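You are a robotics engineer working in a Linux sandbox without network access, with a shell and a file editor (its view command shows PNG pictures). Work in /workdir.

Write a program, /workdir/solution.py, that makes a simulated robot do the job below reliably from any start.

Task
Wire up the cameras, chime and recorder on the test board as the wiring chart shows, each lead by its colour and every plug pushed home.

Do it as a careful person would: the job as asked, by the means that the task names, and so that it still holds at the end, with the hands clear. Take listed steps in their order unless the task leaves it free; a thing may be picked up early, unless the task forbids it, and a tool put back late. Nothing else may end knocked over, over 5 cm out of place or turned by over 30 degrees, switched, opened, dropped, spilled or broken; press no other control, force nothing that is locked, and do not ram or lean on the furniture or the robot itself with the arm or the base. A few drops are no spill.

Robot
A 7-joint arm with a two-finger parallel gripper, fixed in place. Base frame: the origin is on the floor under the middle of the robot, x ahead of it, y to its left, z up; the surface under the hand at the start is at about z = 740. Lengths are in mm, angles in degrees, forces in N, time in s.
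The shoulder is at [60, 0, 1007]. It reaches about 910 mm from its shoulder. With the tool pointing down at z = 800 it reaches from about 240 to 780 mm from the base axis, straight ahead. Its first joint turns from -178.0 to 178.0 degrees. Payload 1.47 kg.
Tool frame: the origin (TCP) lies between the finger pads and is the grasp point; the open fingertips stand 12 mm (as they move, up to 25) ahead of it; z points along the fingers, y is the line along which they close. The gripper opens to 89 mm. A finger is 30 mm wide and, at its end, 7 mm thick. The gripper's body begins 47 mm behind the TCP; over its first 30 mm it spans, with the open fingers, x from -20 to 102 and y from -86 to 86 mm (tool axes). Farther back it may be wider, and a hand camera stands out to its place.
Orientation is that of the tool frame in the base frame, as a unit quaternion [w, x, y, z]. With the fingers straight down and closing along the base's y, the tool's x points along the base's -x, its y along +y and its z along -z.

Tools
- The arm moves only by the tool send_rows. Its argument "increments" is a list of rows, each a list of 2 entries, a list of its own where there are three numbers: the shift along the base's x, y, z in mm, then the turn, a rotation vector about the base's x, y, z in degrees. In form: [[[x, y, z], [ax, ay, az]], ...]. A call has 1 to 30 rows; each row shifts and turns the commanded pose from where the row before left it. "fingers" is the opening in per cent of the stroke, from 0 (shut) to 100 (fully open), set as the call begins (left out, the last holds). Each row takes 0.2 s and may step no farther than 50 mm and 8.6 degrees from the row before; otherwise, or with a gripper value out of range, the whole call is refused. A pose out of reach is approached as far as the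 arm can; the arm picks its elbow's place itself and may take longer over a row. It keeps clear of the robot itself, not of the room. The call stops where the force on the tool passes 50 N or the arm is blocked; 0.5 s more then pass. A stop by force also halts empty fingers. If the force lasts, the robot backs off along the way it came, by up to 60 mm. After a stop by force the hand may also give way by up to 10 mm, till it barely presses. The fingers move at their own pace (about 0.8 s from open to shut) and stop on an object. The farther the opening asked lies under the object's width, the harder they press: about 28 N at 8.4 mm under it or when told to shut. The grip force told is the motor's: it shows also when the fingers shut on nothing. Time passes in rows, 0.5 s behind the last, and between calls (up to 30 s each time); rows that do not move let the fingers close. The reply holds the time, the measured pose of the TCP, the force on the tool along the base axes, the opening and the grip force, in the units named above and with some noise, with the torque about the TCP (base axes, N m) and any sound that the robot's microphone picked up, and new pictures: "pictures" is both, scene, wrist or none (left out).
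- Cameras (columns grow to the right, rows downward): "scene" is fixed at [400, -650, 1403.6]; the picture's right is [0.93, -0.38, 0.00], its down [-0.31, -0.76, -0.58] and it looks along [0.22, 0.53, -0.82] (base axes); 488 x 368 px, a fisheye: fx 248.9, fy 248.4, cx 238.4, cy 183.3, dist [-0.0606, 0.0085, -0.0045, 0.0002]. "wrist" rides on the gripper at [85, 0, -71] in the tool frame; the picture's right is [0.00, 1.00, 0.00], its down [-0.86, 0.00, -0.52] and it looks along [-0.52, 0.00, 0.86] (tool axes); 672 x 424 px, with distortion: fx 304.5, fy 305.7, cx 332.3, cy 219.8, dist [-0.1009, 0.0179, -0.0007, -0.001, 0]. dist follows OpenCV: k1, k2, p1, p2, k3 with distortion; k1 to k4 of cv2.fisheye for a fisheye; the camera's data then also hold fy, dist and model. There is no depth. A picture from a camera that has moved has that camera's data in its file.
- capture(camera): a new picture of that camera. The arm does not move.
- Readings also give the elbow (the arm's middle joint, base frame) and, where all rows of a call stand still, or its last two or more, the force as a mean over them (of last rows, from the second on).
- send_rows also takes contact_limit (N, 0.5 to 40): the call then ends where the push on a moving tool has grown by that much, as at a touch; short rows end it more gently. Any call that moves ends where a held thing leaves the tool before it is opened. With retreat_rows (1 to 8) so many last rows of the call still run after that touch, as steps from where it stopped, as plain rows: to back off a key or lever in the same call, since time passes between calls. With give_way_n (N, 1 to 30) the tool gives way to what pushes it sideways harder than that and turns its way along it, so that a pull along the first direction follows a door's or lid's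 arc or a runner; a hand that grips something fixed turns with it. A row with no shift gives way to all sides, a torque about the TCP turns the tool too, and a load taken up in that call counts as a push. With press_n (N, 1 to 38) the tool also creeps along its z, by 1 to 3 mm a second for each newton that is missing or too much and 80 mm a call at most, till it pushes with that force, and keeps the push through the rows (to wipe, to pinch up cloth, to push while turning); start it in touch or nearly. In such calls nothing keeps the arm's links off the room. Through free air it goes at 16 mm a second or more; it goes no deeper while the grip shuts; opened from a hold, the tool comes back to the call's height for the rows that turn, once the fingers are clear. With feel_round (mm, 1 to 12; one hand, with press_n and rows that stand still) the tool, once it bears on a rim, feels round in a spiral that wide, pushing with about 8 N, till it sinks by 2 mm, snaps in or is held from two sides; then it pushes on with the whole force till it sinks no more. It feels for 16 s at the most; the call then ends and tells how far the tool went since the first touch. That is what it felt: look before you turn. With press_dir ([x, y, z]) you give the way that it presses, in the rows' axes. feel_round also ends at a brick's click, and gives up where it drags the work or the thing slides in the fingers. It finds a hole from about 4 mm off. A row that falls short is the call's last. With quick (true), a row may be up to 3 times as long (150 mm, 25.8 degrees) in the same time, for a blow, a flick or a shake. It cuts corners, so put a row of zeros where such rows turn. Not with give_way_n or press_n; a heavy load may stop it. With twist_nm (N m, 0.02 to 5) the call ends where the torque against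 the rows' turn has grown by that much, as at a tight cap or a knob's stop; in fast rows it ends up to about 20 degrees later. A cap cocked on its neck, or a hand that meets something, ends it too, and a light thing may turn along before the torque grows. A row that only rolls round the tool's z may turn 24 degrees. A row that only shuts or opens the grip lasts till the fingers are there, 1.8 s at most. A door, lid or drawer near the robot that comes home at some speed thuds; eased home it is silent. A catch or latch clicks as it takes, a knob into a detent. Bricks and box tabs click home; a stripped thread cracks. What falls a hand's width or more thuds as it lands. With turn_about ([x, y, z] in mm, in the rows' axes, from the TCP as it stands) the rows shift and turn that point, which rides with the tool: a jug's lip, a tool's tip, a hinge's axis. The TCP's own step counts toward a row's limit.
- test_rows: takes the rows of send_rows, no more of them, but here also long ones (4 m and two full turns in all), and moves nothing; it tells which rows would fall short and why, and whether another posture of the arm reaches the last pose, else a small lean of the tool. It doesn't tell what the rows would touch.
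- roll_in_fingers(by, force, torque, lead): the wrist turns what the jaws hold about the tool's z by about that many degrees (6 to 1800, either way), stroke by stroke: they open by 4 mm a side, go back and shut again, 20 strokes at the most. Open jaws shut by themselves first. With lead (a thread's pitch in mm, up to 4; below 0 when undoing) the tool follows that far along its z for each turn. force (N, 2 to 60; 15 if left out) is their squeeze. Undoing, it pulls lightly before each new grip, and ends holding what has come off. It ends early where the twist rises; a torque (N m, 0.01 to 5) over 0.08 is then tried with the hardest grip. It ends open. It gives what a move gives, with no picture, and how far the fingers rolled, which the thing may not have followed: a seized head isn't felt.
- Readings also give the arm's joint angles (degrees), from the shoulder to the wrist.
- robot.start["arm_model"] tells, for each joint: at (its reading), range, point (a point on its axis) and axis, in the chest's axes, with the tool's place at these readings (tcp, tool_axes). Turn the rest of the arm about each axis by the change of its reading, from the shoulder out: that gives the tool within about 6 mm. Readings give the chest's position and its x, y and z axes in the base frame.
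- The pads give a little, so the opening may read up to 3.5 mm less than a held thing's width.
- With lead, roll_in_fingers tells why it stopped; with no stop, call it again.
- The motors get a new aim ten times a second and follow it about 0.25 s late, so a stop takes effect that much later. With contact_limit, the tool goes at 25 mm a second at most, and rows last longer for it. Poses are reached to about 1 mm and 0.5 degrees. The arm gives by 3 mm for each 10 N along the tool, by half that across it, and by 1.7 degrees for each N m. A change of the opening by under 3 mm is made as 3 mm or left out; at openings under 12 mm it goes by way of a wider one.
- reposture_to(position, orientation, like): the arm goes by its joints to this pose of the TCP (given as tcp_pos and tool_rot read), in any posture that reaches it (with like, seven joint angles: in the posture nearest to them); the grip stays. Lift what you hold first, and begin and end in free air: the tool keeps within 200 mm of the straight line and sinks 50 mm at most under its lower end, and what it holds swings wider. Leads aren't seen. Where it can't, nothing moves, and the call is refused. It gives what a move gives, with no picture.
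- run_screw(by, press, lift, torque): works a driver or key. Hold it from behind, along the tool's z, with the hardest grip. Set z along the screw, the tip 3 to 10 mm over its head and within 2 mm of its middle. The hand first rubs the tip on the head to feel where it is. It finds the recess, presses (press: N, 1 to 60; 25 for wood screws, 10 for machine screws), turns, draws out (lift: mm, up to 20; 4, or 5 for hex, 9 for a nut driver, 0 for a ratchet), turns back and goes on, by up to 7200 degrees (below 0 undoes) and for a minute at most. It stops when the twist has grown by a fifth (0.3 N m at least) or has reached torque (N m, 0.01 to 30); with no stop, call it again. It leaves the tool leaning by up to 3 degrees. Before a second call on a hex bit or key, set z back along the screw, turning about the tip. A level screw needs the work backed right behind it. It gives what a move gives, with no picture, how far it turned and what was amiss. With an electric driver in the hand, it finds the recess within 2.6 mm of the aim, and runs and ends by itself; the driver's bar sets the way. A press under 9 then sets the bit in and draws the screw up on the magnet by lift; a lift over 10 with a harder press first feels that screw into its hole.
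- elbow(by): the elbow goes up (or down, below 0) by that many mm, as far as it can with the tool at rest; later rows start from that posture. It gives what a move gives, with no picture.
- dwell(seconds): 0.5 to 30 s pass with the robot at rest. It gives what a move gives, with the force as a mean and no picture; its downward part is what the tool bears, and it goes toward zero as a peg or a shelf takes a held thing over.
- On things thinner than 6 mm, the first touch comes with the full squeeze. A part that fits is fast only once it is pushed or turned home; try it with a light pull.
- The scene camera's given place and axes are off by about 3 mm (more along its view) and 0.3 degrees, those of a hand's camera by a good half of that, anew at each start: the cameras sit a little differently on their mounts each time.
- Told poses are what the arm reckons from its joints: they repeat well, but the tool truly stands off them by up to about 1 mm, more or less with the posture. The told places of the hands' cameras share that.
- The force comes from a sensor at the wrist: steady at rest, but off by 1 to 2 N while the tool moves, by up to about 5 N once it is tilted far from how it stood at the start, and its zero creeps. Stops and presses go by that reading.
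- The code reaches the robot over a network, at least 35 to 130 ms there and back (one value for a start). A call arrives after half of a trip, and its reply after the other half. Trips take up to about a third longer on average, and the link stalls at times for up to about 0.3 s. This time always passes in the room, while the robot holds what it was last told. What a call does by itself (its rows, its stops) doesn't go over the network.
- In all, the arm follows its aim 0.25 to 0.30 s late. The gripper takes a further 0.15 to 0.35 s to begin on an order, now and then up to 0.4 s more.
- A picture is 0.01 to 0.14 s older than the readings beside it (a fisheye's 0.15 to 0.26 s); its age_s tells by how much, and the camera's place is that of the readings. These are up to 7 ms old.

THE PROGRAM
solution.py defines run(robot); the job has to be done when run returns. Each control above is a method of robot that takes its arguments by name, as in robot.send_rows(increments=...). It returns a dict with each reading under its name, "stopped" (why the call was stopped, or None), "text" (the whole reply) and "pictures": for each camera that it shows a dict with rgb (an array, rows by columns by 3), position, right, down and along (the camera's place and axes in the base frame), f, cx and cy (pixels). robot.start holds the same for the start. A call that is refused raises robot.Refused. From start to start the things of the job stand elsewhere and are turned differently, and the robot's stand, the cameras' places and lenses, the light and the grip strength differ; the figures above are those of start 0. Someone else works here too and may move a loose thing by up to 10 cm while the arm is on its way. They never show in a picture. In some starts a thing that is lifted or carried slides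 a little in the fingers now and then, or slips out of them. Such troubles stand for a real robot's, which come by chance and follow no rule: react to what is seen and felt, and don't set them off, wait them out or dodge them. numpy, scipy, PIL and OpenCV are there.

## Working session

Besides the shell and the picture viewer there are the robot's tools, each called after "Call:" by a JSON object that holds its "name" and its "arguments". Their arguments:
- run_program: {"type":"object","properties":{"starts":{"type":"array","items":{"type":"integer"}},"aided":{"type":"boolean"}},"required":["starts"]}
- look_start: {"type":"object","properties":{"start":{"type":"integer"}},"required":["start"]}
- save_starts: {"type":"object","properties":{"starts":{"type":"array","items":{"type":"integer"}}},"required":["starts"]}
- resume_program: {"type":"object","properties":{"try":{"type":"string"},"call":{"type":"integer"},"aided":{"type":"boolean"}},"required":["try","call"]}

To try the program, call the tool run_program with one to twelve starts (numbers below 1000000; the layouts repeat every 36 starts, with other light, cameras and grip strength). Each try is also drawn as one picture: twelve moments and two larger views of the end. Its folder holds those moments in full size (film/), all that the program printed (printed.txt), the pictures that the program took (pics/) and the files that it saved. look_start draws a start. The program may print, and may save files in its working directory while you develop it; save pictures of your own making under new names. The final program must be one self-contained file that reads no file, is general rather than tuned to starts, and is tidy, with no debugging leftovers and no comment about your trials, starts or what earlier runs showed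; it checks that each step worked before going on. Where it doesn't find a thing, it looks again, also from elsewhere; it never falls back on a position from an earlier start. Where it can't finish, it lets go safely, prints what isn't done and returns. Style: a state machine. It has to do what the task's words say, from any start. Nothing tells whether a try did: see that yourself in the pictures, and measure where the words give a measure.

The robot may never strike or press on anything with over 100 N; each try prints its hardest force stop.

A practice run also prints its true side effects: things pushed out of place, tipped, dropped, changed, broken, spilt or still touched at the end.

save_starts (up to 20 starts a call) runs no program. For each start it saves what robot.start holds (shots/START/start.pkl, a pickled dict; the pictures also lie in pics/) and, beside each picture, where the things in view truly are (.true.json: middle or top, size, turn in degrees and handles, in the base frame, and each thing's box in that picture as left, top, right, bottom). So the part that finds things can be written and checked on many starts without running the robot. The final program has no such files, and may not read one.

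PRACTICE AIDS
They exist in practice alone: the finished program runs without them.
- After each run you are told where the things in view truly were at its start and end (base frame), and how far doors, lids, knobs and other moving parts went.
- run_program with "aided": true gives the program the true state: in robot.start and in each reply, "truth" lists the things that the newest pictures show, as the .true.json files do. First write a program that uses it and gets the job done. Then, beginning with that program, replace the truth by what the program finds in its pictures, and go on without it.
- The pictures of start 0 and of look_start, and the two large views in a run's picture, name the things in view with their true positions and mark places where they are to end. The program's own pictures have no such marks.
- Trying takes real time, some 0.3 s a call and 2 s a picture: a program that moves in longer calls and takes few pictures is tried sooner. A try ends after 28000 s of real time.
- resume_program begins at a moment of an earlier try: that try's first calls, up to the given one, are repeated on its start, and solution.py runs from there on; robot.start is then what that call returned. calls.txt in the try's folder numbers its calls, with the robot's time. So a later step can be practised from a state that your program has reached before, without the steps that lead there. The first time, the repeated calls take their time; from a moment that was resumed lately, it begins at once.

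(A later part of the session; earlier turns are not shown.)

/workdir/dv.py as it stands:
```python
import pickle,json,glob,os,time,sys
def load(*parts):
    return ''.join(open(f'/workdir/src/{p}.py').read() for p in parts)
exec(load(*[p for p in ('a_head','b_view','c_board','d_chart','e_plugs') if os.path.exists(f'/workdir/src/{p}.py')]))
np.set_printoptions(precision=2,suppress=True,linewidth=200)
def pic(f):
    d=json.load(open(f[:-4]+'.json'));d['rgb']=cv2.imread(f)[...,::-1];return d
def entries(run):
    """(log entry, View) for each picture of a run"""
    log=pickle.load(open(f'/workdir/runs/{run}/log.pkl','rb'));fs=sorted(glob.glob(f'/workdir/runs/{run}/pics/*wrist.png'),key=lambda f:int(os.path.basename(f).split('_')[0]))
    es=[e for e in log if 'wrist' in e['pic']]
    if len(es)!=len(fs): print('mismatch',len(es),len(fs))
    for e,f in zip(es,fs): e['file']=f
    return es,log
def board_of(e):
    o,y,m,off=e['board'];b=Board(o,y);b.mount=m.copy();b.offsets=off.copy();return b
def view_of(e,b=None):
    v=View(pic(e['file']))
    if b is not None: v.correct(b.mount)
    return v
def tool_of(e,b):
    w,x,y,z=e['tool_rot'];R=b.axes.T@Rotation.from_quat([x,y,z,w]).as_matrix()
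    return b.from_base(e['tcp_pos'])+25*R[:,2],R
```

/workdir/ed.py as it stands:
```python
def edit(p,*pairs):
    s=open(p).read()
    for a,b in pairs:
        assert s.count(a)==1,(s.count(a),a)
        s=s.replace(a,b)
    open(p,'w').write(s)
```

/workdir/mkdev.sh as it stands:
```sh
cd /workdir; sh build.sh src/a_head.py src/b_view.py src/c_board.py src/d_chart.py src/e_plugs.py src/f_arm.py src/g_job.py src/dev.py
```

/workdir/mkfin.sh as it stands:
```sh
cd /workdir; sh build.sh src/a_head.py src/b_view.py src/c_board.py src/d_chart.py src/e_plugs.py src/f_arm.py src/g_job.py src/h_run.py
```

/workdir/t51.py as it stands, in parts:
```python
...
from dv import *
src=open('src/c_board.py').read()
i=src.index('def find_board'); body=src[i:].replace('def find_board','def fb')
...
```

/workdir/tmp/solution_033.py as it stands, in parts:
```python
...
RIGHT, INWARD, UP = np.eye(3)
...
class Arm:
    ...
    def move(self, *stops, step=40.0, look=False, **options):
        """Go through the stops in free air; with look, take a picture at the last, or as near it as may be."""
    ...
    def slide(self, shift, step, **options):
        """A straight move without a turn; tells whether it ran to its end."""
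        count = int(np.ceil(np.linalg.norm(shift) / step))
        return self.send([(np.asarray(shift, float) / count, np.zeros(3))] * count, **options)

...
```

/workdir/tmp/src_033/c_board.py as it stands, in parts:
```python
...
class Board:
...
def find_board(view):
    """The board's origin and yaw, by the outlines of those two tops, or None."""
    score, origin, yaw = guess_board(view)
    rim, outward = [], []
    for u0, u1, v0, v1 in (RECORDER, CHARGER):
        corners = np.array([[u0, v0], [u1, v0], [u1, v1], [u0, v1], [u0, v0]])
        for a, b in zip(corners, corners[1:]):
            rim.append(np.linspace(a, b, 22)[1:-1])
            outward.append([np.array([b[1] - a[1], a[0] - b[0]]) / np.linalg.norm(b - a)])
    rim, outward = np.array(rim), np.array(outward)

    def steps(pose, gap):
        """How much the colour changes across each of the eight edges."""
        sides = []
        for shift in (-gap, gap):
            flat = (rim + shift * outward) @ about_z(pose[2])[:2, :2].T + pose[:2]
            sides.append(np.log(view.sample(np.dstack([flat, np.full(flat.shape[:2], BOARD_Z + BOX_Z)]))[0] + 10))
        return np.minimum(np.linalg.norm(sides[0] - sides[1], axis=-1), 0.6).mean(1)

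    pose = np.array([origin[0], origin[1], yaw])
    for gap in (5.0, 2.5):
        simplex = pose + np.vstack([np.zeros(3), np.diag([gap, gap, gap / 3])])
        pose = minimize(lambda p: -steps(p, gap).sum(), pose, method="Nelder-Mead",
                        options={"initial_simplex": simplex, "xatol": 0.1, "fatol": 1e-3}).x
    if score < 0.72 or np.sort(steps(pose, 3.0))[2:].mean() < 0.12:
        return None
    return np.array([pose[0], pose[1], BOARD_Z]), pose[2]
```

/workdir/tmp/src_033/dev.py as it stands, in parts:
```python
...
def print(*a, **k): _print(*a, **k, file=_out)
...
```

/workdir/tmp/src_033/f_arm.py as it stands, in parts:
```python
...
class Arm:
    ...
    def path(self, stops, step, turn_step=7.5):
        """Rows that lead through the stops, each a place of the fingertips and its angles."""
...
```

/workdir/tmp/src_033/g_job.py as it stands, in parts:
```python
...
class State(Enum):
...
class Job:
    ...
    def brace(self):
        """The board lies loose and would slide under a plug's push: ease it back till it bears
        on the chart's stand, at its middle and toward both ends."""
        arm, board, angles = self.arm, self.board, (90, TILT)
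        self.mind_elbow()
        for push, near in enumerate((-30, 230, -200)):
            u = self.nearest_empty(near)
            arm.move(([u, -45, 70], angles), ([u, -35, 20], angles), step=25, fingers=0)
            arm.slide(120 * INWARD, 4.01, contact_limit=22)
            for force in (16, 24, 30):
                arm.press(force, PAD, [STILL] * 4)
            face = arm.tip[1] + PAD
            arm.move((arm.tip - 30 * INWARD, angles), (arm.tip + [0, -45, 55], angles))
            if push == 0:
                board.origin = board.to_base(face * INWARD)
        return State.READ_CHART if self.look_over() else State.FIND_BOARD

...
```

```bash
cd /workdir && cat > t53.py <<'E'
import pickle,numpy as np,collections,os,json,sys
res=pickle.load(open(sys.argv[1] if len(sys.argv)>1 else 'tmp/fb.pkl','rb'))
by=collections.defaultdict(list)
for f,s,e,p in res: by[f.split('/')[1]].append((os.path.basename(f)[:3],s,e,p))
T=[];F=[];M=[]
for r,l in by.items():
    good=[x for x in l if abs(x[3][2]+45)<6 and x[2]>0.3]
    for n,s,e,p in l:
        same=[x for x in good if (int(x[0])>20)==(int(n)>20)]
        ref=max(same,key=lambda x:x[2]+x[1])[3] if same else None
        d=np.inf if ref is None else np.linalg.norm(p[:2]-ref[:2])+3*abs(p[2]-ref[2])
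        (T if d<12 else M if d<60 else F).append((round(s,2),round(e,2),r,n,round(d)if d<1e4 else -1))
print(len(T),len(M),len(F))
print('true, lowest score',sorted(T)[:14]); print('true, lowest edge',sorted(T,key=lambda x:x[1])[:12])
print('middling',sorted(M,key=lambda x:-x[1])[:25])
print('false, highest edge',sorted(F,key=lambda x:-x[1])[:14]); print('false, highest score',sorted(F)[::-1][:8])
E
python t53.py
```

```text
375 35 21
true, lowest score [(0.66, np.float32(0.55), '031_start436', '001', 7), (0.66, np.float32(0.57), '035_start485', '001', 7), (0.67, np.float32(0.59), '033_start478', '001', 2), (0.67, np.float32(0.59), '037_start502', '033', 5), (0.68, np.float32(0.58), '037_start502', '031', 3), (0.69, np.float32(0.55), '037_start502', '030', 5), (0.7, np.float32(0.59), '037_start502', '034', 3), (0.72, np.float32(0.58), '031_start464', '001', 6), (0.72, np.float32(0.58), '037_start502', '037', 0), (0.72, np.float32(0.6), '023_start301', '001', 1), (0.74, np.float32(0.6), '035_start482', '001', 1), (0.75, np.float32(0.58), '017_start35', '035', 0), (0.75, np.float32(0.6), '028_start302', '001', 4), (0.76, np.float32(0.55), '017_start10', '001', 1)]
true, lowest edge [(0.83, np.float32(0.51), '037_start495', '001', 1), (0.76, np.float32(0.55), '017_start10', '001', 1), (0.82, np.float32(0.55), '028_start422', '002', 0), (0.66, np.float32(0.55), '031_start436', '001', 7), (0.82, np.float32(0.55), '037_start502', '004', 2), (0.69, np.float32(0.55), '037_start502', '030', 5), (0.76, np.float32(0.56), '021_start10', '001', 2), (0.77, np.float32(0.57), '028_start422', '028', 0), (0.66, np.float32(0.57), '035_start485', '001', 7), (0.88, np.float32(0.57), '037_start495', '002', 0), (0.81, np.float32(0.57), '037_start502', '003', 0), (0.79, np.float32(0.57), '023_start301',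 '539', 1)]
middling [(0.86, np.float32(0.6), '017_start16', '031', 16), (0.86, np.float32(0.6), '017_start16', '217', 16), (0.91, np.float32(0.6), '023_start292', '021', 54), (0.88, np.float32(0.6), '023_start292', '418', 50), (0.85, np.float32(0.6), '023_start292', '510', 36), (0.91, np.float32(0.6), '023_start292', '511', 37), (0.88, np.float32(0.6), '023_start292', '525', 56), (0.85, np.float32(0.6), '023_start292', '750', 45), (0.9, np.float32(0.6), '023_start292', '751', 42), (0.88, np.float32(0.6), '023_start292', '764', 57), (0.86, np.float32(0.6), '023_start290', '021', 29), (0.84, np.float32(0.6), '023_start290', '565', 30), (0.88, np.float32(0.6), '023_start306', '021', 19), (0.88, np.float32(0.6), '023_start306', '108', 18), (0.86, np.float32(0.6), '023_start306', '203', 15), (0.89, np.float32(0.6), '023_start306', '204', 19), (0.89, np.float32(0.6), '023_start306', '218', 18), (0.86, np.float32(0.6), '023_start306', '468', 45), (0.91, np.float32(0.6), '023_start306', '469', 45), (0.87, np.float32(0.6), '023_start306', '482', 17), (0.87, np.float32(0.6), '023_start307', '020', 29), (0.89, np.float32(0.6), '023_start303', '020', 18), (0.88, np.float32(0.6), '023_start303', '205', 26), (0.88, np.float32(0.6), '023_start303', '445', 42), (0.9, np.float32(0.6), '023_start303', '446', 38)]
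false, highest edge [(0.8, np.float32(0.58), '023_start301', '221', 60), (0.64, np.float32(0.47), '025_start408', '001', 153), (0.76, np.float32(0.46), '031_start434', '001', 165), (0.63, np.float32(0.43), '024_start408', '001', 177), (0.61, np.float32(0.36), '024_start409', '001', 719), (0.6, np.float32(0.32), '017_start35', '001', 712), (0.6, np.float32(0.23), '021_start35', '001', 733), (0.58, np.float32(0.14), '024_start400', '001', 976), (0.63, np.float32(0.13), '021_start35', '003', 1349), (0.62, np.float32(0.12), '017_start35', '003', 1369), (0.65, np.float32(0.12), '033_start481', '001', 962), (0.66, np.float32(0.1), '024_start408', '002', 1448), (0.61, np.float32(0.1), '037_start502', '041', 1347), (0.56, np.float32(0.1), '023_start305', '002', 1485)]
false, highest score [(0.8, np.float32(0.58), '023_start301', '221', 60), (0.76, np.float32(0.46), '031_start434', '001', 165), (0.66, np.float32(0.1), '024_start408', '002', 1448), (0.65, np.float32(0.12), '033_start481', '001', 962), (0.65, np.float32(0.09), '025_start408', '002', 1450), (0.65, np.float32(0.09), '024_start409', '002', 1469), (0.64, np.float32(0.47), '025_start408', '001', 153), (0.63, np.float32(0.43), '024_start408', '001', 177)]
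```

```bash
cd /workdir && python - <<'E'
from ed import edit
edit('src/c_board.py', "    if score < 0.72 or np.sort(steps(pose, 3.0))[2:].mean() < 0.12:\n", "    if score + np.sort(steps(pose, 3.0))[2:].mean() < 1.15:\n")
E
grep -n "1.15" src/c_board.py; cat ed.py | head -12; ls runs | sed 's/.*start//' | sort -n | uniq | tr '\n' ' '; ls shots | sort -n | tr '\n' ' '
cat > solution.py <<'E'
def run(robot):
    print([l for l in robot.start["text"].split("\n") if "stop" in l or "heard" in l])
E
head -23 runs/037_start501/calls.txt | tr '\n' ';'
```

```text
def edit(p,*pairs):
    s=open(p).read()
    for a,b in pairs:
        assert s.count(a)==1,(s.count(a),a)
        s=s.replace(a,b)
    open(p,'w').write(s)
0 1 2 3 4 6 7 10 13 16 17 20 22 24 25 32 34 35 36 38 40 46 52 68 290 292 300 301 302 303 304 305 306 307 308 320 400 401 402 403 404 405 406 407 408 409 410 411 413 416 418 420 422 423 432 433 434 435 436 437 438 440 441 442 443 464 468 469 470 471 472 473 474 476 477 478 479 481 482 483 484 485 486 487 488 489 490 491 492 493 494 495 496 497 498 499 500 501 502 503 511 516 0 1 2 3 4 5 6 7 8 9 10 11 12 13 14 15 16 17 18 19 20 21 22 23 24 25 26 27 28 29 30 31 32 33 34 35 36 37 72 73 100 101 102 103 104 105 106 107 108 109 110 111 112 113 114 115 116 117 118 119 120 121 122 123 124 125 126 127 128 129 130 131 132 133 134 135 136 137 138 139 140 141 142 143 144 145 146 147 148 149 150 151 152 153 154 155 156 157 158 159 1 4.4 s send_rows;2 7.1 s send_rows;3 11.7 s send_rows;4 15.0 s send_rows;5 16.4 s send_rows;6 17.8 s send_rows;7 19.1 s send_rows;8 20.4 s send_rows;9 23.8 s send_rows;10 25.9 s send_rows;11 27.2 s send_rows;12 28.6 s send_rows;13 29.9 s send_rows;14 31.2 s send_rows;15 36.0 s send_rows;16 38.4 s send_rows;17 39.8 s send_rows;18 41.1 s send_rows;19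 42.5 s send_rows;20 43.8 s send_rows;21 46.4 s send_rows;22 50.8 s send_rows;23 54.2 s send_rows;Traceback (most recent call last):
  File "<stdin>", line 2, in <module>
  File "/workdir/ed.py", line 3, in edit
    for a,b in pairs:
        ^^^
ValueError: too many values to unpack (expected 2)
```

Call:
{"name": "resume_program", "arguments": {"try": "037_start501", "call": 21}}

```text
start 501: the program ran to its end; ended at 46 s after 0 calls; force stops 1, the hardest at 50 N; side effects: none; picture: runs/038_start501/film.png
truly, at the start (base frame, mm): black lead middle [216.0, 576.0, 750.0]; black usb plug middle [146.0, 669.0, 752.0], turned 47.0 degrees; black small usb plug middle [119.0, 640.0, 752.0], turned 47.0 degrees; white lead middle [161.0, 518.0, 750.0]; white usb plug middle [91.0, 611.0, 752.0], turned 47.0 degrees; white small usb plug middle [64.0, 582.0, 752.0], turned 47.0 degrees; red lead middle [370.0, 375.0, 750.0]; red usb plug middle [300.0, 468.0, 752.0], turned 47.0 degrees; red round plug middle [273.0, 440.0, 753.0], turned 47.0 degrees; blue lead middle [578.0, 233.0, 751.0]; blue network plug middle [507.0, 328.0, 754.0], turned 47.0 degrees; blue network plug middle [480.0, 299.0, 754.0], turned 47.0 degrees; yellow lead middle [523.0, 175.0, 751.0]; yellow network plug middle [452.0, 270.0, 754.0], turned 47.0 degrees; yellow network plug middle [425.0, 241.0, 754.0], turned 47.0 degrees
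truly, at the end (base frame, mm): black lead middle [231.0, 598.0, 750.0]; black usb plug middle [162.0, 691.0, 752.0], turned 48.0 degrees; black small usb plug middle [134.0, 662.0, 752.0], turned 47.0 degrees; white lead middle [174.0, 541.0, 750.0]; white usb plug middle [106.0, 634.0, 752.0], turned 47.0 degrees; white small usb plug middle [77.0, 605.0, 752.0], turned 48.0 degrees; red lead middle [380.0, 394.0, 750.0]; red usb plug middle [313.0, 489.0, 752.0], turned 45.0 degrees; red round plug middle [285.0, 461.0, 754.0], turned 45.0 degrees; blue lead middle [585.0, 246.0, 751.0]; blue network plug middle [517.0, 343.0, 754.0], turned 45.0 degrees; blue network plug middle [489.0, 314.0, 754.0], turned 45.0 degrees; yellow lead middle [529.0, 189.0, 751.0]; yellow network plug middle [460.0, 286.0, 754.0], turned 45.0 degrees; yellow network plug middle [432.0, 258.0, 754.0], turned 45.0 degrees; test board middle [411.0, 470.0, 799.0], turned -45.0 degrees
['stops so far: 1, the hardest at 50 N']
```

```bash
cd /workdir && python - <<'E'
from ed import edit
edit('src/c_board.py', ("    if score < 0.72 or np.sort(steps(pose, 3.0))[2:].mean() < 0.12:\n", "    if score + np.sort(steps(pose, 3.0))[2:].mean() < 1.15:\n"))
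E
grep -n "1.15" src/c_board.py
cat > src/variants.py <<'E'
class DevJob(Job):
    def read_chart(self):
        return State.DONE
E
sh mkdev.sh
```

```text
144:    if score + np.sort(steps(pose, 3.0))[2:].mean() < 1.15:
```

Call:
{"name": "run_program", "arguments": {"starts": [501,502]}}

```text
start 501: the program ran to its end; ended at 47 s after 21 calls; force stops 0; side effects: none; picture: runs/039_start501/film.png
truly, at the start (base frame, mm): black lead middle [216.0, 576.0, 750.0]; black usb plug middle [146.0, 669.0, 752.0], turned 47.0 degrees; black small usb plug middle [119.0, 640.0, 752.0], turned 47.0 degrees; white lead middle [161.0, 518.0, 750.0]; white usb plug middle [91.0, 611.0, 752.0], turned 47.0 degrees; white small usb plug middle [64.0, 582.0, 752.0], turned 47.0 degrees; red lead middle [370.0, 375.0, 750.0]; red usb plug middle [300.0, 468.0, 752.0], turned 47.0 degrees; red round plug middle [273.0, 440.0, 753.0], turned 47.0 degrees; blue lead middle [578.0, 233.0, 751.0]; blue network plug middle [507.0, 328.0, 754.0], turned 47.0 degrees; blue network plug middle [480.0, 299.0, 754.0], turned 47.0 degrees; yellow lead middle [523.0, 175.0, 751.0]; yellow network plug middle [452.0, 270.0, 754.0], turned 47.0 degrees; yellow network plug middle [425.0, 241.0, 754.0], turned 47.0 degrees
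truly, at the end (base frame, mm): black lead middle [231.0, 598.0, 750.0]; black usb plug middle [161.0, 690.0, 752.0], turned 49.0 degrees; black small usb plug middle [133.0, 662.0, 752.0], turned 48.0 degrees; white lead middle [174.0, 541.0, 750.0]; white usb plug middle [105.0, 634.0, 752.0], turned 47.0 degrees; white small usb plug middle [77.0, 605.0, 752.0], turned 48.0 degrees; red lead middle [380.0, 394.0, 750.0]; red usb plug middle [313.0, 489.0, 752.0], turned 46.0 degrees; red round plug middle [285.0, 460.0, 754.0], turned 45.0 degrees; blue lead middle [585.0, 246.0, 751.0]; blue network plug middle [517.0, 342.0, 754.0], turned 45.0 degrees; blue network plug middle [489.0, 314.0, 754.0], turned 45.0 degrees; yellow lead middle [529.0, 189.0, 751.0]; yellow network plug middle [460.0, 286.0, 754.0], turned 45.0 degrees; yellow network plug middle [432.0, 258.0, 754.0], turned 45.0 degrees; test board middle [411.0, 470.0, 799.0], turned -45.0 degrees
wired 0 {'find_board': 1} unwind 0 short 0

start 502: the program ran to its end; ended at 51 s after 21 calls; force stops 0; side effects: none; picture: runs/039_start502/film.png
truly, at the start (base frame, mm): black lead middle [344.0, 548.0, 750.0]; black usb plug middle [280.0, 644.0, 752.0], turned 43.0 degrees; black small usb plug middle [251.0, 617.0, 752.0], turned 43.0 degrees; white lead middle [286.0, 493.0, 750.0]; white usb plug middle [222.0, 590.0, 752.0], turned 43.0 degrees; red lead middle [486.0, 338.0, 750.0]; red usb plug middle [422.0, 435.0, 752.0], turned 43.0 degrees; red round plug middle [393.0, 408.0, 753.0], turned 43.0 degrees; blue lead middle [686.0, 184.0, 751.0]; blue network plug middle [621.0, 283.0, 754.0], turned 43.0 degrees; blue network plug middle [592.0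, 255.0, 754.0], turned 43.0 degrees; yellow lead middle [628.0, 129.0, 751.0]; yellow network plug middle [563.0, 228.0, 754.0], turned 43.0 degrees; yellow network plug middle [533.0, 200.0, 754.0], turned 43.0 degrees
truly, at the end (base frame, mm): black lead middle [353.0, 549.0, 750.0]; black usb plug middle [286.0, 643.0, 752.0], turned 45.0 degrees; black small usb plug middle [259.0, 615.0, 752.0], turned 45.0 degrees; white lead middle [297.0, 492.0, 750.0]; white usb plug middle [230.0, 587.0, 752.0], turned 45.0 degrees; white small usb plug middle [202.0, 559.0, 752.0], turned 45.0 degrees; red lead middle [502.0, 343.0, 750.0]; red usb plug middle [435.0, 438.0, 752.0], turned 45.0 degrees; red round plug middle [407.0, 410.0, 754.0], turned 45.0 degrees; blue lead middle [706.0, 195.0, 751.0]; blue network plug middle [638.0, 292.0, 754.0], turned 45.0 degrees; blue network plug middle [610.0, 263.0, 754.0], turned 45.0 degrees; yellow lead middle [649.0, 138.0, 751.0]; yellow network plug middle [581.0, 235.0, 754.0], turned 45.0 degrees; yellow network plug middle [553.0, 207.0, 754.0], turned 45.0 degrees; test board middle [533.0, 419.0, 799.0], turned -45.0 degrees
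wired 0 {'find_board': 1} unwind 0 short 0
```

```bash
cd /workdir && sed -n 3,24p runs/039_start501/dev.txt | cut -c1-140; tail -4 runs/039_start502/dev.txt | cut -c1-150
python - <<'E'
import pickle,glob,numpy as np
from dv import *
rows=[]
for r in sorted(glob.glob('runs/028_*')+glob.glob('runs/031_*')+glob.glob('runs/032_*')+glob.glob('runs/039_*')):
    log=pickle.load(open(r+'/log.pkl','rb')); out=[]
    es=[e for e in log[:24] if any(t.startswith('brace') for t in e['tag'])]
    for i,e in enumerate(es):
        if 'contact_limit' in e['kw']:
            b=board_of(e); ys=[tool_of(x,b)[0][1] for x in es[i:i+4]]
            out.append(np.round(np.array(ys[1:])-ys[0],1).tolist())
    print(r[5:],out)
E
```

```text
== find_board -> BRACE None sNone gap=None plug=None tilt=None cpu2.2
#3 t12 brace:770 F[-29.8, -34.4, 20.8] A[89.8, 12.2, -0.1] w0.0 f[0, -1, 0] j[47, 30, 10, 110, -15, 28, 21]
#4 t15 brace:771 F[-30.9, 3.9, 19.6] A[90.0, 11.3, -0.4] w0.0 f[0, -5, 2] j[47, 37, 10, 99, -14, 34, 19] row 14: LIM; the commanded pose now
#5 t16 press:578 F[-30.8, 3.9, 19.5] A[90.2, 11.2, -0.3] w0.0 f[1, -16, 6] j[47, 37, 10, 99, -14, 34, 19]
#6 t18 press:578 F[-30.7, 3.9, 19.6] A[90.1, 10.7, -0.4] w0.0 f[2, -25, 10] j[47, 38, 10, 98, -14, 35, 19]
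#7 t19 press:578 F[-30.9, 4.0, 19.7] A[90.1, 10.5, -0.4] w0.0 f[3, -31, 13] j[47, 38, 10, 98, -14, 36, 19]
#8 t20 brace:775 F[-30.1, -29.5, 74.8] A[90.1, 13.6, 0.3] w0.0 f[0, 0, 0] j[45, 25, 12, 110, -12, 33, 19]
#9 t24 brace:770 F[233.8, -33.2, 21.2] A[89.8, 12.0, 0.1] w0.0 f[0, -1, 0] j[21, 36, 11, 101, -5, 32, -13]
#10 t26 brace:771 F[233.3, -19.9, 20.2] A[89.8, 11.4, 0.1] w0.0 f[0, -2, 1] j[22, 38, 10, 97, -5, 34, -12] row 7: LIM; the commanded pose no
#11 t27 press:578 F[233.3, -19.8, 20.2] A[89.7, 11.3, 0.2] w0.0 f[-2, -16, 6] j[22, 39, 10, 96, -5, 35, -12]
#12 t28 press:578 F[233.3, -19.8, 20.2] A[89.7, 10.8, 0.3] w0.0 f[-4, -24, 9] j[22, 39, 10, 96, -5, 36, -12]
#13 t30 press:578 F[233.3, -19.8, 20.3] A[89.7, 10.6, 0.4] w0.0 f[-4, -29, 11] j[22, 39, 10, 95, -5, 36, -12]
#14 t31 brace:775 F[233.3, -53.4, 75.8] A[90.1, 13.4, -0.1] w0.0 f[0, -1, 0] j[18, 26, 13, 107, -3, 34, -15]
#15 t36 brace:770 F[-203.3, -34.6, 19.3] A[90.1, 12.1, -0.3] w0.0 f[0, -1, 0] j[63, 43, 11, 89, -20, 39, 39]
#16 t39 brace:771 F[-204.2, -9.4, 19.9] A[89.9, 11.4, -0.2] w0.0 f[0, -3, 2] j[67, 47, 6, 80, -13, 43, 33] row 10: LIM; the commanded pose n
#17 t40 press:578 F[-204.1, -9.3, 19.7] A[89.9, 11.0, -0.5] w0.0 f[3, -17, 6] j[67, 48, 6, 80, -13, 44, 33]
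#18 t42 press:578 F[-204.1, -9.3, 19.7] A[89.9, 10.7, -0.6] w0.0 f[5, -24, 9] j[67, 48, 6, 79, -13, 44, 33]
#19 t43 press:578 F[-204.2, -9.4, 19.7] A[89.8, 10.4, -0.8] w0.0 f[7, -30, 11] j[67, 48, 6, 78, -13, 45, 33]
#20 t44 brace:775 F[-203.3, -41.9, 75.1] A[90.0, 13.8, 0.7] w0.0 f[0, -1, 0] j[67, 35, 6, 93, -14, 40, 35]
#21 t47 look_over:744 F[0.5, -93.6, 350.3] A[90.2, 30.9, -0.1] w0.0 f[0, -1, 0] j[53, -10, 2, 114, -6, 45, 12] PIC
== brace -> READ_CHART None sNone gap=None plug=None tilt=None cpu1.2
== read_chart -> DONE None sNone gap=None plug=None tilt=None cpu0.0
#21 t51 look_over:744 F[-0.3, -93.4, 350.4] A[90.1, 31.1, -0.0] w0.0 f[0, 1, 0] j[41, -3, 0, 107, 1, 45, -2] PIC
== brace -> READ_CHART None sNone gap=None plug=None tilt=None cpu1.1
== read_chart -> DONE None sNone gap=None plug=None tilt=None cpu0.0
Not done: no plug is home in peephole camera, chime, charger A, charger B, charger C, recorder DC, recorder CAM A, recorder CAM B, turret camera, bull
028_start24 [[-0.1, -0.0, -0.1], [0.2, 0.1, 0.1], [0.1, 0.1, 0.0]]
028_start25 [[0.0, 0.1, 0.2], [0.0, -0.0, -0.1], [0.1, 0.1, 0.2]]
028_start302 [[0.1, 0.0, 0.1], [0.1, 0.1, 0.1], [0.1, 0.1, 0.1]]
028_start304 [[0.1, 0.0, 0.1], [9.9, 16.2, 16.2], [0.3, 0.3, 0.3]]
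028_start305 [[0.1, 0.2, 0.1], [7.7, 11.0, 10.9], [0.1, 0.0, 0.0]]
028_start35 [[0.1, 0.1, 0.1], [0.0, 0.0, 0.0], [-0.0, 0.3, 0.2]]
028_start403 [[10.1, 15.5, 15.5], [5.2, 9.4, 9.4], [0.0, 0.1, 0.1]]
028_start408 [[0.0, 0.1, 0.1], [0.1, 0.0, 0.0], [6.7, 9.0, 9.1]]
028_start416 [[0.0, 0.0, 0.0], [0.1, 0.1, 0.1], [0.2, 0.1, -0.0]]
028_start418 [[0.1, 0.0, 0.1], [0.0, 0.0, 0.0], [0.0, 0.1, 0.1]]
028_start422 [[0.1, 0.2, 0.1], [0.2, 0.2, 0.3], [0.1, 0.1, 0.1]]
028_start423 [[0.1, 0.0, 0.1], [0.1, 0.1, 0.1], [0.1, 0.0, 0.1]]
031_start432 [[0.1, 0.0, 0.1], [0.1, 0.1, 0.1], [0.1, 0.1, 0.1]]
031_start433 [[0.0, 0.0, 0.1], [0.1, 0.1, 0.1], [0.1, 0.0, 0.1]]
031_start434 [[0.0, 0.0, 0.1], [1.2, 1.3, 1.3], [0.1, 0.1, 0.1]]
031_start435 [[0.0, 0.1, 0.1], [0.0, -0.0, 0.1], [0.0, -0.0, 0.0]]
031_start436 [[10.3, 23.9, 27.0], [-0.0, 0.1, 0.2], [0.1, 0.1, 0.1]]
031_start437 [[0.2, 0.1, 0.2], [7.1, 15.7, 15.8], [0.1, 0.1, 0.1]]
031_start438 [[0.0, 0.1, 0.1], [0.1, 0.1, 0.0], [0.0, 0.1, 0.1]]
031_start440 [[0.1, 0.1, 0.2], [7.5, 10.3, 10.3], [0.1, 0.2, 0.3]]
031_start442 [[0.1, 0.1, 0.1], [11.0, 12.6, 12.5], [0.1, 0.1, 0.1]]
031_start443 [[0.1, -0.0, -0.0], [0.0, 0.1, 0.1], [0.1, 0.0, -0.0]]
031_start464 [[0.0, 0.0, 0.1], [3.0, 3.1, 3.1], [0.1, 0.1, 0.2]]
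032_start432 [[0.0, 0.1, 0.0], [0.0, 0.0, 0.0], [0.0, -0.0, 0.3]]
032_start433 [[8.7, 15.6, 15.5], [0.1, -0.0, 0.1], [0.0, 0.0, 0.1]]
032_start434 [[0.1, 0.1, 0.0], [0.1, 0.3, 0.2], [0.1, 0.1, 0.2]]
032_start435 [[-0.0, -0.0, -0.0], [0.1, 0.1, 0.2], [0.0, 0.0, 0.1]]
032_start436 [[0.1, 0.2, 0.1], [0.0, 0.0, 0.0], [-0.0, 0.1, -0.0]]
032_start440 [[0.1, 0.0, 0.2], [8.7, 10.3, 10.3], [0.1, 0.1, 0.1]]
032_start442 [[0.1, 0.1, 0.1], [8.7, 12.2, 12.2], [0.1, 0.1, 0.1]]
032_start464 [[0.0, 0.1, 0.1], [0.1, 0.0, 0.1], [0.1, 0.0, 0.1]]
039_start501 [[0.0, 0.0, 0.1], [0.1, 0.1, 0.2], [0.1, 0.1, 0.0]]
039_start502 [[0.1, 0.1, 0.1], [0.1, 0.1, 0.2], [0.2, 0.2, 0.2]]
```

```bash
cd /workdir && cat > solution.py <<'E'
def run(robot):
    print(robot.start["stopped"], robot.start["wrist_force"])
E
```

```text
(no output)
```

Call:
{"name": "resume_program", "arguments": {"try": "037_start501", "call": 10}}

```text
start 501: the program ran to its end; ended at 26 s after 0 calls; force stops 0; side effects: wr board is still touched; picture: runs/040_start501/film.png
truly, at the start (base frame, mm): black lead middle [216.0, 576.0, 750.0]; black usb plug middle [146.0, 669.0, 752.0], turned 47.0 degrees; black small usb plug middle [119.0, 640.0, 752.0], turned 47.0 degrees; white lead middle [161.0, 518.0, 750.0]; white usb plug middle [91.0, 611.0, 752.0], turned 47.0 degrees; white small usb plug middle [64.0, 582.0, 752.0], turned 47.0 degrees; red lead middle [370.0, 375.0, 750.0]; red usb plug middle [300.0, 468.0, 752.0], turned 47.0 degrees; red round plug middle [273.0, 440.0, 753.0], turned 47.0 degrees; blue lead middle [578.0, 233.0, 751.0]; blue network plug middle [507.0, 328.0, 754.0], turned 47.0 degrees; blue network plug middle [480.0, 299.0, 754.0], turned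 47.0 degrees; yellow lead middle [523.0, 175.0, 751.0]; yellow network plug middle [452.0, 270.0, 754.0], turned 47.0 degrees; yellow network plug middle [425.0, 241.0, 754.0], turned 47.0 degrees
truly, at the end (base frame, mm): black lead middle [230.0, 596.0, 750.0]; black usb plug middle [161.0, 689.0, 752.0], turned 47.0 degrees; white lead middle [174.0, 539.0, 750.0]; white usb plug middle [105.0, 632.0, 752.0], turned 47.0 degrees; white small usb plug middle [77.0, 603.0, 752.0], turned 47.0 degrees; red lead middle [380.0, 392.0, 750.0]; red usb plug middle [313.0, 487.0, 752.0], turned 46.0 degrees; blue lead middle [586.0, 246.0, 751.0]; blue network plug middle [517.0, 342.0, 754.0], turned 46.0 degrees; blue network plug middle [489.0, 314.0, 754.0], turned 45.0 degrees; yellow lead middle [530.0, 189.0, 751.0]; yellow network plug middle [461.0, 285.0, 754.0], turned 46.0 degrees; yellow network plug middle [433.0, 257.0, 754.0], turned 45.0 degrees; test board middle [411.0, 469.0, 799.0], turned -45.0 degrees; shipping box leaflet middle [647.0, 384.0, 533.0], turned -45.0 degrees
stopped in row 8: the force on the tool changed by as much as was asked; the commanded pose now lies on the row's line, as far along as the tool got [-1.6, -1.3, 0.9]
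```

Call:
{"name": "resume_program", "arguments": {"try": "037_start501", "call": 16}}

```text
start 501: the program ran to its end; ended at 38 s after 0 calls; force stops 1, the hardest at 50 N; side effects: wr board is still touched; picture: runs/041_start501/film.png
truly, at the start (base frame, mm): black lead middle [216.0, 576.0, 750.0]; black usb plug middle [146.0, 669.0, 752.0], turned 47.0 degrees; black small usb plug middle [119.0, 640.0, 752.0], turned 47.0 degrees; white lead middle [161.0, 518.0, 750.0]; white usb plug middle [91.0, 611.0, 752.0], turned 47.0 degrees; white small usb plug middle [64.0, 582.0, 752.0], turned 47.0 degrees; red lead middle [370.0, 375.0, 750.0]; red usb plug middle [300.0, 468.0, 752.0], turned 47.0 degrees; red round plug middle [273.0, 440.0, 753.0], turned 47.0 degrees; blue lead middle [578.0, 233.0, 751.0]; blue network plug middle [507.0, 328.0, 754.0], turned 47.0 degrees; blue network plug middle [480.0, 299.0, 754.0], turned 47.0 degrees; yellow lead middle [523.0, 175.0, 751.0]; yellow network plug middle [452.0, 270.0, 754.0], turned 47.0 degrees; yellow network plug middle [425.0, 241.0, 754.0], turned 47.0 degrees
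truly, at the end (base frame, mm): black lead middle [231.0, 598.0, 750.0]; black usb plug middle [162.0, 691.0, 752.0], turned 48.0 degrees; black small usb plug middle [134.0, 662.0, 752.0], turned 47.0 degrees; white lead middle [174.0, 541.0, 750.0]; white usb plug middle [106.0, 634.0, 752.0], turned 47.0 degrees; white small usb plug middle [77.0, 605.0, 752.0], turned 48.0 degrees; red lead middle [380.0, 394.0, 750.0]; red usb plug middle [313.0, 489.0, 752.0], turned 45.0 degrees; blue lead middle [585.0, 246.0, 751.0]; blue network plug middle [517.0, 343.0, 754.0], turned 45.0 degrees; blue network plug middle [489.0, 314.0, 754.0], turned 45.0 degrees; yellow lead middle [529.0, 189.0, 751.0]; yellow network plug middle [460.0, 286.0, 754.0], turned 45.0 degrees; yellow network plug middle [432.0, 258.0, 754.0], turned 45.0 degrees; test board middle [411.0, 470.0, 799.0], turned -45.0 degrees
stopped in row 10: the force on the tool passed its limit at 50 N (the readings are from after the stop); the commanded pose is now the measured one [-0.8, -1.0, 0.3]
```

```bash
cd /workdir && rm src/variants.py && python - <<'E'
from ed import edit
edit('src/g_job.py', ("arm.move(([u, -45, 70], angles), ([u, -35, 20], angles), step=25, fingers=0)\n            arm.slide(120 * INWARD, 4.01, contact_limit=22)",
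 "arm.move(([u, -45, 70], angles), ([u, -30, 20], angles), step=25, fingers=0)\n            arm.slide(60 * INWARD, 2.01, contact_limit=22)"))
E
sh mkfin.sh; diff solution.py tmp/solution_033.py
```

```text
292c292
<     if score + np.sort(steps(pose, 3.0))[2:].mean() < 1.15:
---
>     if score < 0.72 or np.sort(steps(pose, 3.0))[2:].mean() < 0.12:
770,771c770,771
<             arm.move(([u, -45, 70], angles), ([u, -30, 20], angles), step=25, fingers=0)
<             arm.slide(60 * INWARD, 2.01, contact_limit=22)
---
>             arm.move(([u, -45, 70], angles), ([u, -35, 20], angles), step=25, fingers=0)
>             arm.slide(120 * INWARD, 4.01, contact_limit=22)
```

Call:
{"name": "save_starts", "arguments": {"starts": [600,601,602,603,604,605,606,607,608,609,610,611,612,613,614,615,616,617,618,619]}}

```text
shots/600: start.pkl, pics/000_scene.true.json, pics/000_wrist.true.json
shots/601: start.pkl, pics/000_scene.true.json, pics/000_wrist.true.json
shots/602: start.pkl, pics/000_scene.true.json, pics/000_wrist.true.json
shots/603: start.pkl, pics/000_scene.true.json, pics/000_wrist.true.json
shots/604: start.pkl, pics/000_scene.true.json, pics/000_wrist.true.json
shots/605: start.pkl, pics/000_scene.true.json, pics/000_wrist.true.json
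shots/606: start.pkl, pics/000_scene.true.json, pics/000_wrist.true.json
shots/607: start.pkl, pics/000_scene.true.json, pics/000_wrist.true.json
shots/608: start.pkl, pics/000_scene.true.json, pics/000_wrist.true.json
shots/609: start.pkl, pics/000_scene.true.json, pics/000_wrist.true.json
shots/610: start.pkl, pics/000_scene.true.json, pics/000_wrist.true.json
shots/611: start.pkl, pics/000_scene.true.json, pics/000_wrist.true.json
shots/612: start.pkl, pics/000_scene.true.json, pics/000_wrist.true.json
shots/613: start.pkl, pics/000_scene.true.json, pics/000_wrist.true.json
shots/614: start.pkl, pics/000_scene.true.json, pics/000_wrist.true.json
shots/615: start.pkl, pics/000_scene.true.json, pics/000_wrist.true.json
shots/616: start.pkl, pics/000_scene.true.json, pics/000_wrist.true.json
shots/617: start.pkl, pics/000_scene.true.json, pics/000_wrist.true.json
shots/618: start.pkl, pics/000_scene.true.json, pics/000_wrist.true.json
shots/619: start.pkl, pics/000_scene.true.json, pics/000_wrist.true.json
```

Call:
{"name": "save_starts", "arguments": {"starts": [620,621,622,623,624,625,626,627,628,629,630,631,632,633,634,635,636,637,638,639]}}

```text
shots/620: start.pkl, pics/000_scene.true.json, pics/000_wrist.true.json
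shots/621: start.pkl, pics/000_scene.true.json, pics/000_wrist.true.json
shots/622: start.pkl, pics/000_scene.true.json, pics/000_wrist.true.json
shots/623: start.pkl, pics/000_scene.true.json, pics/000_wrist.true.json
shots/624: start.pkl, pics/000_scene.true.json, pics/000_wrist.true.json
shots/625: start.pkl, pics/000_scene.true.json, pics/000_wrist.true.json
shots/626: start.pkl, pics/000_scene.true.json, pics/000_wrist.true.json
shots/627: start.pkl, pics/000_scene.true.json, pics/000_wrist.true.json
shots/628: start.pkl, pics/000_scene.true.json, pics/000_wrist.true.json
shots/629: start.pkl, pics/000_scene.true.json, pics/000_wrist.true.json
shots/630: start.pkl, pics/000_scene.true.json, pics/000_wrist.true.json
shots/631: start.pkl, pics/000_scene.true.json, pics/000_wrist.true.json
shots/632: start.pkl, pics/000_scene.true.json, pics/000_wrist.true.json
shots/633: start.pkl, pics/000_scene.true.json, pics/000_wrist.true.json
shots/634: start.pkl, pics/000_scene.true.json, pics/000_wrist.true.json
shots/635: start.pkl, pics/000_scene.true.json, pics/000_wrist.true.json
shots/636: start.pkl, pics/000_scene.true.json, pics/000_wrist.true.json
shots/637: start.pkl, pics/000_scene.true.json, pics/000_wrist.true.json
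shots/638: start.pkl, pics/000_scene.true.json, pics/000_wrist.true.json
shots/639: start.pkl, pics/000_scene.true.json, pics/000_wrist.true.json
```

Call:
{"name": "save_starts", "arguments": {"starts": [640,641,642,643,644,645,646,647,648,649,650,651,652,653,654,655,656,657,658,659]}}

```text
shots/640: start.pkl, pics/000_scene.true.json, pics/000_wrist.true.json
shots/641: start.pkl, pics/000_scene.true.json, pics/000_wrist.true.json
shots/642: start.pkl, pics/000_scene.true.json, pics/000_wrist.true.json
shots/643: start.pkl, pics/000_scene.true.json, pics/000_wrist.true.json
shots/644: start.pkl, pics/000_scene.true.json, pics/000_wrist.true.json
shots/645: start.pkl, pics/000_scene.true.json, pics/000_wrist.true.json
shots/646: start.pkl, pics/000_scene.true.json, pics/000_wrist.true.json
shots/647: start.pkl, pics/000_scene.true.json, pics/000_wrist.true.json
shots/648: start.pkl, pics/000_scene.true.json, pics/000_wrist.true.json
shots/649: start.pkl, pics/000_scene.true.json, pics/000_wrist.true.json
shots/650: start.pkl, pics/000_scene.true.json, pics/000_wrist.true.json
shots/651: start.pkl, pics/000_scene.true.json, pics/000_wrist.true.json
shots/652: start.pkl, pics/000_scene.true.json, pics/000_wrist.true.json
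shots/653: start.pkl, pics/000_scene.true.json, pics/000_wrist.true.json
shots/654: start.pkl, pics/000_scene.true.json, pics/000_wrist.true.json
shots/655: start.pkl, pics/000_scene.true.json, pics/000_wrist.true.json
shots/656: start.pkl, pics/000_scene.true.json, pics/000_wrist.true.json
shots/657: start.pkl, pics/000_scene.true.json, pics/000_wrist.true.json
shots/658: start.pkl, pics/000_scene.true.json, pics/000_wrist.true.json
shots/659: start.pkl, pics/000_scene.true.json, pics/000_wrist.true.json
```

Call:
{"name": "save_starts", "arguments": {"starts": [660,661,662,663,664,665,666,667,668,669,670,671,672,673,674,675,676,677,678,679]}}

```text
shots/660: start.pkl, pics/000_scene.true.json, pics/000_wrist.true.json
shots/661: start.pkl, pics/000_scene.true.json, pics/000_wrist.true.json
shots/662: start.pkl, pics/000_scene.true.json, pics/000_wrist.true.json
shots/663: start.pkl, pics/000_scene.true.json, pics/000_wrist.true.json
shots/664: start.pkl, pics/000_scene.true.json, pics/000_wrist.true.json
shots/665: start.pkl, pics/000_scene.true.json, pics/000_wrist.true.json
shots/666: start.pkl, pics/000_scene.true.json, pics/000_wrist.true.json
shots/667: start.pkl, pics/000_scene.true.json, pics/000_wrist.true.json
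shots/668: start.pkl, pics/000_scene.true.json, pics/000_wrist.true.json
shots/669: start.pkl, pics/000_scene.true.json, pics/000_wrist.true.json
shots/670: start.pkl, pics/000_scene.true.json, pics/000_wrist.true.json
shots/671: start.pkl, pics/000_scene.true.json, pics/000_wrist.true.json
shots/672: start.pkl, pics/000_scene.true.json, pics/000_wrist.true.json
shots/673: start.pkl, pics/000_scene.true.json, pics/000_wrist.true.json
shots/674: start.pkl, pics/000_scene.true.json, pics/000_wrist.true.json
shots/675: start.pkl, pics/000_scene.true.json, pics/000_wrist.true.json
shots/676: start.pkl, pics/000_scene.true.json, pics/000_wrist.true.json
shots/677: start.pkl, pics/000_scene.true.json, pics/000_wrist.true.json
shots/678: start.pkl, pics/000_scene.true.json, pics/000_wrist.true.json
shots/679: start.pkl, pics/000_scene.true.json, pics/000_wrist.true.json
```

Call:
{"name": "save_starts", "arguments": {"starts": [680,681,682,683,684,685,686,687,688,689,690,691,692,693,694,695,696,697,698,699]}}

```text
shots/680: start.pkl, pics/000_scene.true.json, pics/000_wrist.true.json
shots/681: start.pkl, pics/000_scene.true.json, pics/000_wrist.true.json
shots/682: start.pkl, pics/000_scene.true.json, pics/000_wrist.true.json
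shots/683: start.pkl, pics/000_scene.true.json, pics/000_wrist.true.json
shots/684: start.pkl, pics/000_scene.true.json, pics/000_wrist.true.json
shots/685: start.pkl, pics/000_scene.true.json, pics/000_wrist.true.json
shots/686: start.pkl, pics/000_scene.true.json, pics/000_wrist.true.json
shots/687: start.pkl, pics/000_scene.true.json, pics/000_wrist.true.json
shots/688: start.pkl, pics/000_scene.true.json, pics/000_wrist.true.json
shots/689: start.pkl, pics/000_scene.true.json, pics/000_wrist.true.json
shots/690: start.pkl, pics/000_scene.true.json, pics/000_wrist.true.json
shots/691: start.pkl, pics/000_scene.true.json, pics/000_wrist.true.json
shots/692: start.pkl, pics/000_scene.true.json, pics/000_wrist.true.json
shots/693: start.pkl, pics/000_scene.true.json, pics/000_wrist.true.json
shots/694: start.pkl, pics/000_scene.true.json, pics/000_wrist.true.json
shots/695: start.pkl, pics/000_scene.true.json, pics/000_wrist.true.json
shots/696: start.pkl, pics/000_scene.true.json, pics/000_wrist.true.json
shots/697: start.pkl, pics/000_scene.true.json, pics/000_wrist.true.json
shots/698: start.pkl, pics/000_scene.true.json, pics/000_wrist.true.json
shots/699: start.pkl, pics/000_scene.true.json, pics/000_wrist.true.json
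```

Call:
{"name": "save_starts", "arguments": {"starts": [700,701,702,703,704,705,706,707,708,709,710,711,712,713,714,715,716,717,718,719]}}

```text
shots/700: start.pkl, pics/000_scene.true.json, pics/000_wrist.true.json
shots/701: start.pkl, pics/000_scene.true.json, pics/000_wrist.true.json
shots/702: start.pkl, pics/000_scene.true.json, pics/000_wrist.true.json
shots/703: start.pkl, pics/000_scene.true.json, pics/000_wrist.true.json
shots/704: start.pkl, pics/000_scene.true.json, pics/000_wrist.true.json
shots/705: start.pkl, pics/000_scene.true.json, pics/000_wrist.true.json
shots/706: start.pkl, pics/000_scene.true.json, pics/000_wrist.true.json
shots/707: start.pkl, pics/000_scene.true.json, pics/000_wrist.true.json
shots/708: start.pkl, pics/000_scene.true.json, pics/000_wrist.true.json
shots/709: start.pkl, pics/000_scene.true.json, pics/000_wrist.true.json
shots/710: start.pkl, pics/000_scene.true.json, pics/000_wrist.true.json
shots/711: start.pkl, pics/000_scene.true.json, pics/000_wrist.true.json
shots/712: start.pkl, pics/000_scene.true.json, pics/000_wrist.true.json
shots/713: start.pkl, pics/000_scene.true.json, pics/000_wrist.true.json
shots/714: start.pkl, pics/000_scene.true.json, pics/000_wrist.true.json
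shots/715: start.pkl, pics/000_scene.true.json, pics/000_wrist.true.json
shots/716: start.pkl, pics/000_scene.true.json, pics/000_wrist.true.json
shots/717: start.pkl, pics/000_scene.true.json, pics/000_wrist.true.json
shots/718: start.pkl, pics/000_scene.true.json, pics/000_wrist.true.json
shots/719: start.pkl, pics/000_scene.true.json, pics/000_wrist.true.json
```

Call:
{"name": "save_starts", "arguments": {"starts": [720,721,722,723,724,725,726,727,728,729,730,731,732,733,734,735,736,737,738,739]}}

```text
shots/720: start.pkl, pics/000_scene.true.json, pics/000_wrist.true.json
shots/721: start.pkl, pics/000_scene.true.json, pics/000_wrist.true.json
shots/722: start.pkl, pics/000_scene.true.json, pics/000_wrist.true.json
shots/723: start.pkl, pics/000_scene.true.json, pics/000_wrist.true.json
shots/724: start.pkl, pics/000_scene.true.json, pics/000_wrist.true.json
shots/725: start.pkl, pics/000_scene.true.json, pics/000_wrist.true.json
shots/726: start.pkl, pics/000_scene.true.json, pics/000_wrist.true.json
shots/727: start.pkl, pics/000_scene.true.json, pics/000_wrist.true.json
shots/728: start.pkl, pics/000_scene.true.json, pics/000_wrist.true.json
shots/729: start.pkl, pics/000_scene.true.json, pics/000_wrist.true.json
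shots/730: start.pkl, pics/000_scene.true.json, pics/000_wrist.true.json
shots/731: start.pkl, pics/000_scene.true.json, pics/000_wrist.true.json
shots/732: start.pkl, pics/000_scene.true.json, pics/000_wrist.true.json
shots/733: start.pkl, pics/000_scene.true.json, pics/000_wrist.true.json
shots/734: start.pkl, pics/000_scene.true.json, pics/000_wrist.true.json
shots/735: start.pkl, pics/000_scene.true.json, pics/000_wrist.true.json
shots/736: start.pkl, pics/000_scene.true.json, pics/000_wrist.true.json
shots/737: start.pkl, pics/000_scene.true.json, pics/000_wrist.true.json
shots/738: start.pkl, pics/000_scene.true.json, pics/000_wrist.true.json
shots/739: start.pkl, pics/000_scene.true.json, pics/000_wrist.true.json
```

Call:
{"name": "save_starts", "arguments": {"starts": [740,741,742,743,744,745,746,747,748,749,750,751,752,753,754,755,756,757,758,759]}}

```text
shots/740: start.pkl, pics/000_scene.true.json, pics/000_wrist.true.json
shots/741: start.pkl, pics/000_scene.true.json, pics/000_wrist.true.json
shots/742: start.pkl, pics/000_scene.true.json, pics/000_wrist.true.json
shots/743: start.pkl, pics/000_scene.true.json, pics/000_wrist.true.json
shots/744: start.pkl, pics/000_scene.true.json, pics/000_wrist.true.json
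shots/745: start.pkl, pics/000_scene.true.json, pics/000_wrist.true.json
shots/746: start.pkl, pics/000_scene.true.json, pics/000_wrist.true.json
shots/747: start.pkl, pics/000_scene.true.json, pics/000_wrist.true.json
shots/748: start.pkl, pics/000_scene.true.json, pics/000_wrist.true.json
shots/749: start.pkl, pics/000_scene.true.json, pics/000_wrist.true.json
shots/750: start.pkl, pics/000_scene.true.json, pics/000_wrist.true.json
shots/751: start.pkl, pics/000_scene.true.json, pics/000_wrist.true.json
shots/752: start.pkl, pics/000_scene.true.json, pics/000_wrist.true.json
shots/753: start.pkl, pics/000_scene.true.json, pics/000_wrist.true.json
shots/754: start.pkl, pics/000_scene.true.json, pics/000_wrist.true.json
shots/755: start.pkl, pics/000_scene.true.json, pics/000_wrist.true.json
shots/756: start.pkl, pics/000_scene.true.json, pics/000_wrist.true.json
shots/757: start.pkl, pics/000_scene.true.json, pics/000_wrist.true.json
shots/758: start.pkl, pics/000_scene.true.json, pics/000_wrist.true.json
shots/759: start.pkl, pics/000_scene.true.json, pics/000_wrist.true.json
```

```bash
cd /workdir && cat > t54.py <<'E'
"""rank saved starts by light and camera"""
from dv import *
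import collections
S={}
fs={int(d.split('/')[1]):d for d in glob.glob('shots/*/pics/000_wrist.png')}
for d in glob.glob('runs/03[357]_*/pics/000_wrist.png'): fs.setdefault(int(d.split('start')[1].split('/')[0]),d)
for s,f in fs.items():
    im=cv2.imread(f)[...,::-1].astype(np.float32)
    S[s]=im
by=collections.defaultdict(list)
for s in S: by[s%36].append(s)
R={}
for l,ss in by.items():
    med=np.median([cv2.blur(S[s],(5,5)) for s in ss],axis=0)
    wood=(med[...,0]>med[...,2]+25)&(med[...,0]>150)
    wood=cv2.erode(wood.astype(np.uint8),np.ones((9,9)))>0
    if wood.sum()<500: continue
    st=[]
    for s in ss:
        im=S[s]; c=np.median(im[wood],axis=0); g=im.mean(-1)
        fine=np.abs(cv2.GaussianBlur(g,(0,0),0.6)-cv2.GaussianBlur(g,(0,0),1.2)); coarse=np.abs(cv2.GaussianBlur(g,(0,0),2)-cv2.GaussianBlur(g,(0,0),4))
        noise=np.median(np.abs(g-cv2.blur(g,(3,3)))[wood])
        st.append([np.log(c.mean()),np.log(c[0]/c[2]),np.log(c[1]**2/c[0]/c[2]),np.log(np.percentile(fine,99)/np.percentile(coarse,99)),np.log(noise+.05),c.mean(),np.log(c[0]/c[2])])
    st=np.array(st); m=np.median(st,axis=0); m[5:]=0
    for s,x in zip(ss,st): R[s]=x-m
for i,n in enumerate(['bright','warm','green','sharp','noise','abs bright','abs warm']):
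    o=sorted(R,key=lambda s:R[s][i])
    print(n,'low',[(s,round(float(R[s][i]),2)) for s in o[:6]],'high',[(s,round(float(R[s][i]),2)) for s in o[::-1][:7]])
print(502,R.get(502),10,R[10])
E
python t54.py
```

```text
bright low [(20, -0.91), (659, -0.83), (468, -0.6), (698, -0.48), (636, -0.48), (2, -0.47)] high [(697, 0.35), (157, 0.32), (110, 0.3), (718, 0.29), (502, 0.28), (612, 0.28), (628, 0.26)]
warm low [(104, -0.26), (697, -0.25), (612, -0.23), (684, -0.2), (157, -0.19), (108, -0.18)] high [(113, 0.23), (665, 0.21), (147, 0.2), (734, 0.2), (101, 0.18), (114, 0.18), (757, 0.17)]
green low [(738, -0.1), (130, -0.1), (144, -0.1), (683, -0.1), (20, -0.1), (3, -0.09)] high [(674, 0.18), (101, 0.11), (744, 0.11), (127, 0.1), (468, 0.1), (680, 0.1), (625, 0.1)]
sharp low [(703, -0.62), (133, -0.52), (17, -0.51), (641, -0.51), (500, -0.49), (669, -0.49)] high [(474, 0.75), (702, 0.45), (618, 0.42), (729, 0.41), (663, 0.39), (72, 0.39), (150, 0.37)]
noise low [(719, -1.02), (695, -0.83), (679, -0.79), (755, -0.78), (669, -0.72), (653, -0.68)] high [(18, 0.76), (494, 0.74), (640, 0.71), (722, 0.71), (500, 0.68), (615, 0.64), (742, 0.61)]
abs bright low [(20, 57.33), (659, 68.0), (468, 81.33), (636, 91.33), (2, 94.33), (104, 98.67)] high [(732, 213.0), (697, 212.33), (628, 207.67), (157, 207.67), (110, 205.0), (629, 201.33), (718, 198.67)]
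abs warm low [(104, 0.12), (697, 0.18), (726, 0.19), (695, 0.21), (109, 0.21), (698, 0.21)] high [(113, 0.59), (636, 0.58), (704, 0.58), (147, 0.57), (734, 0.56), (10, 0.54), (705, 0.54)]
502 [  0.28  -0.08  -0.01   0.     0.12 197.67   0.27] 10 [ -0.18   0.14  -0.09   0.12   0.31 132.33   0.54]
```

```bash
cd /workdir && sh mkdev.sh
```

```text
(no output)
```

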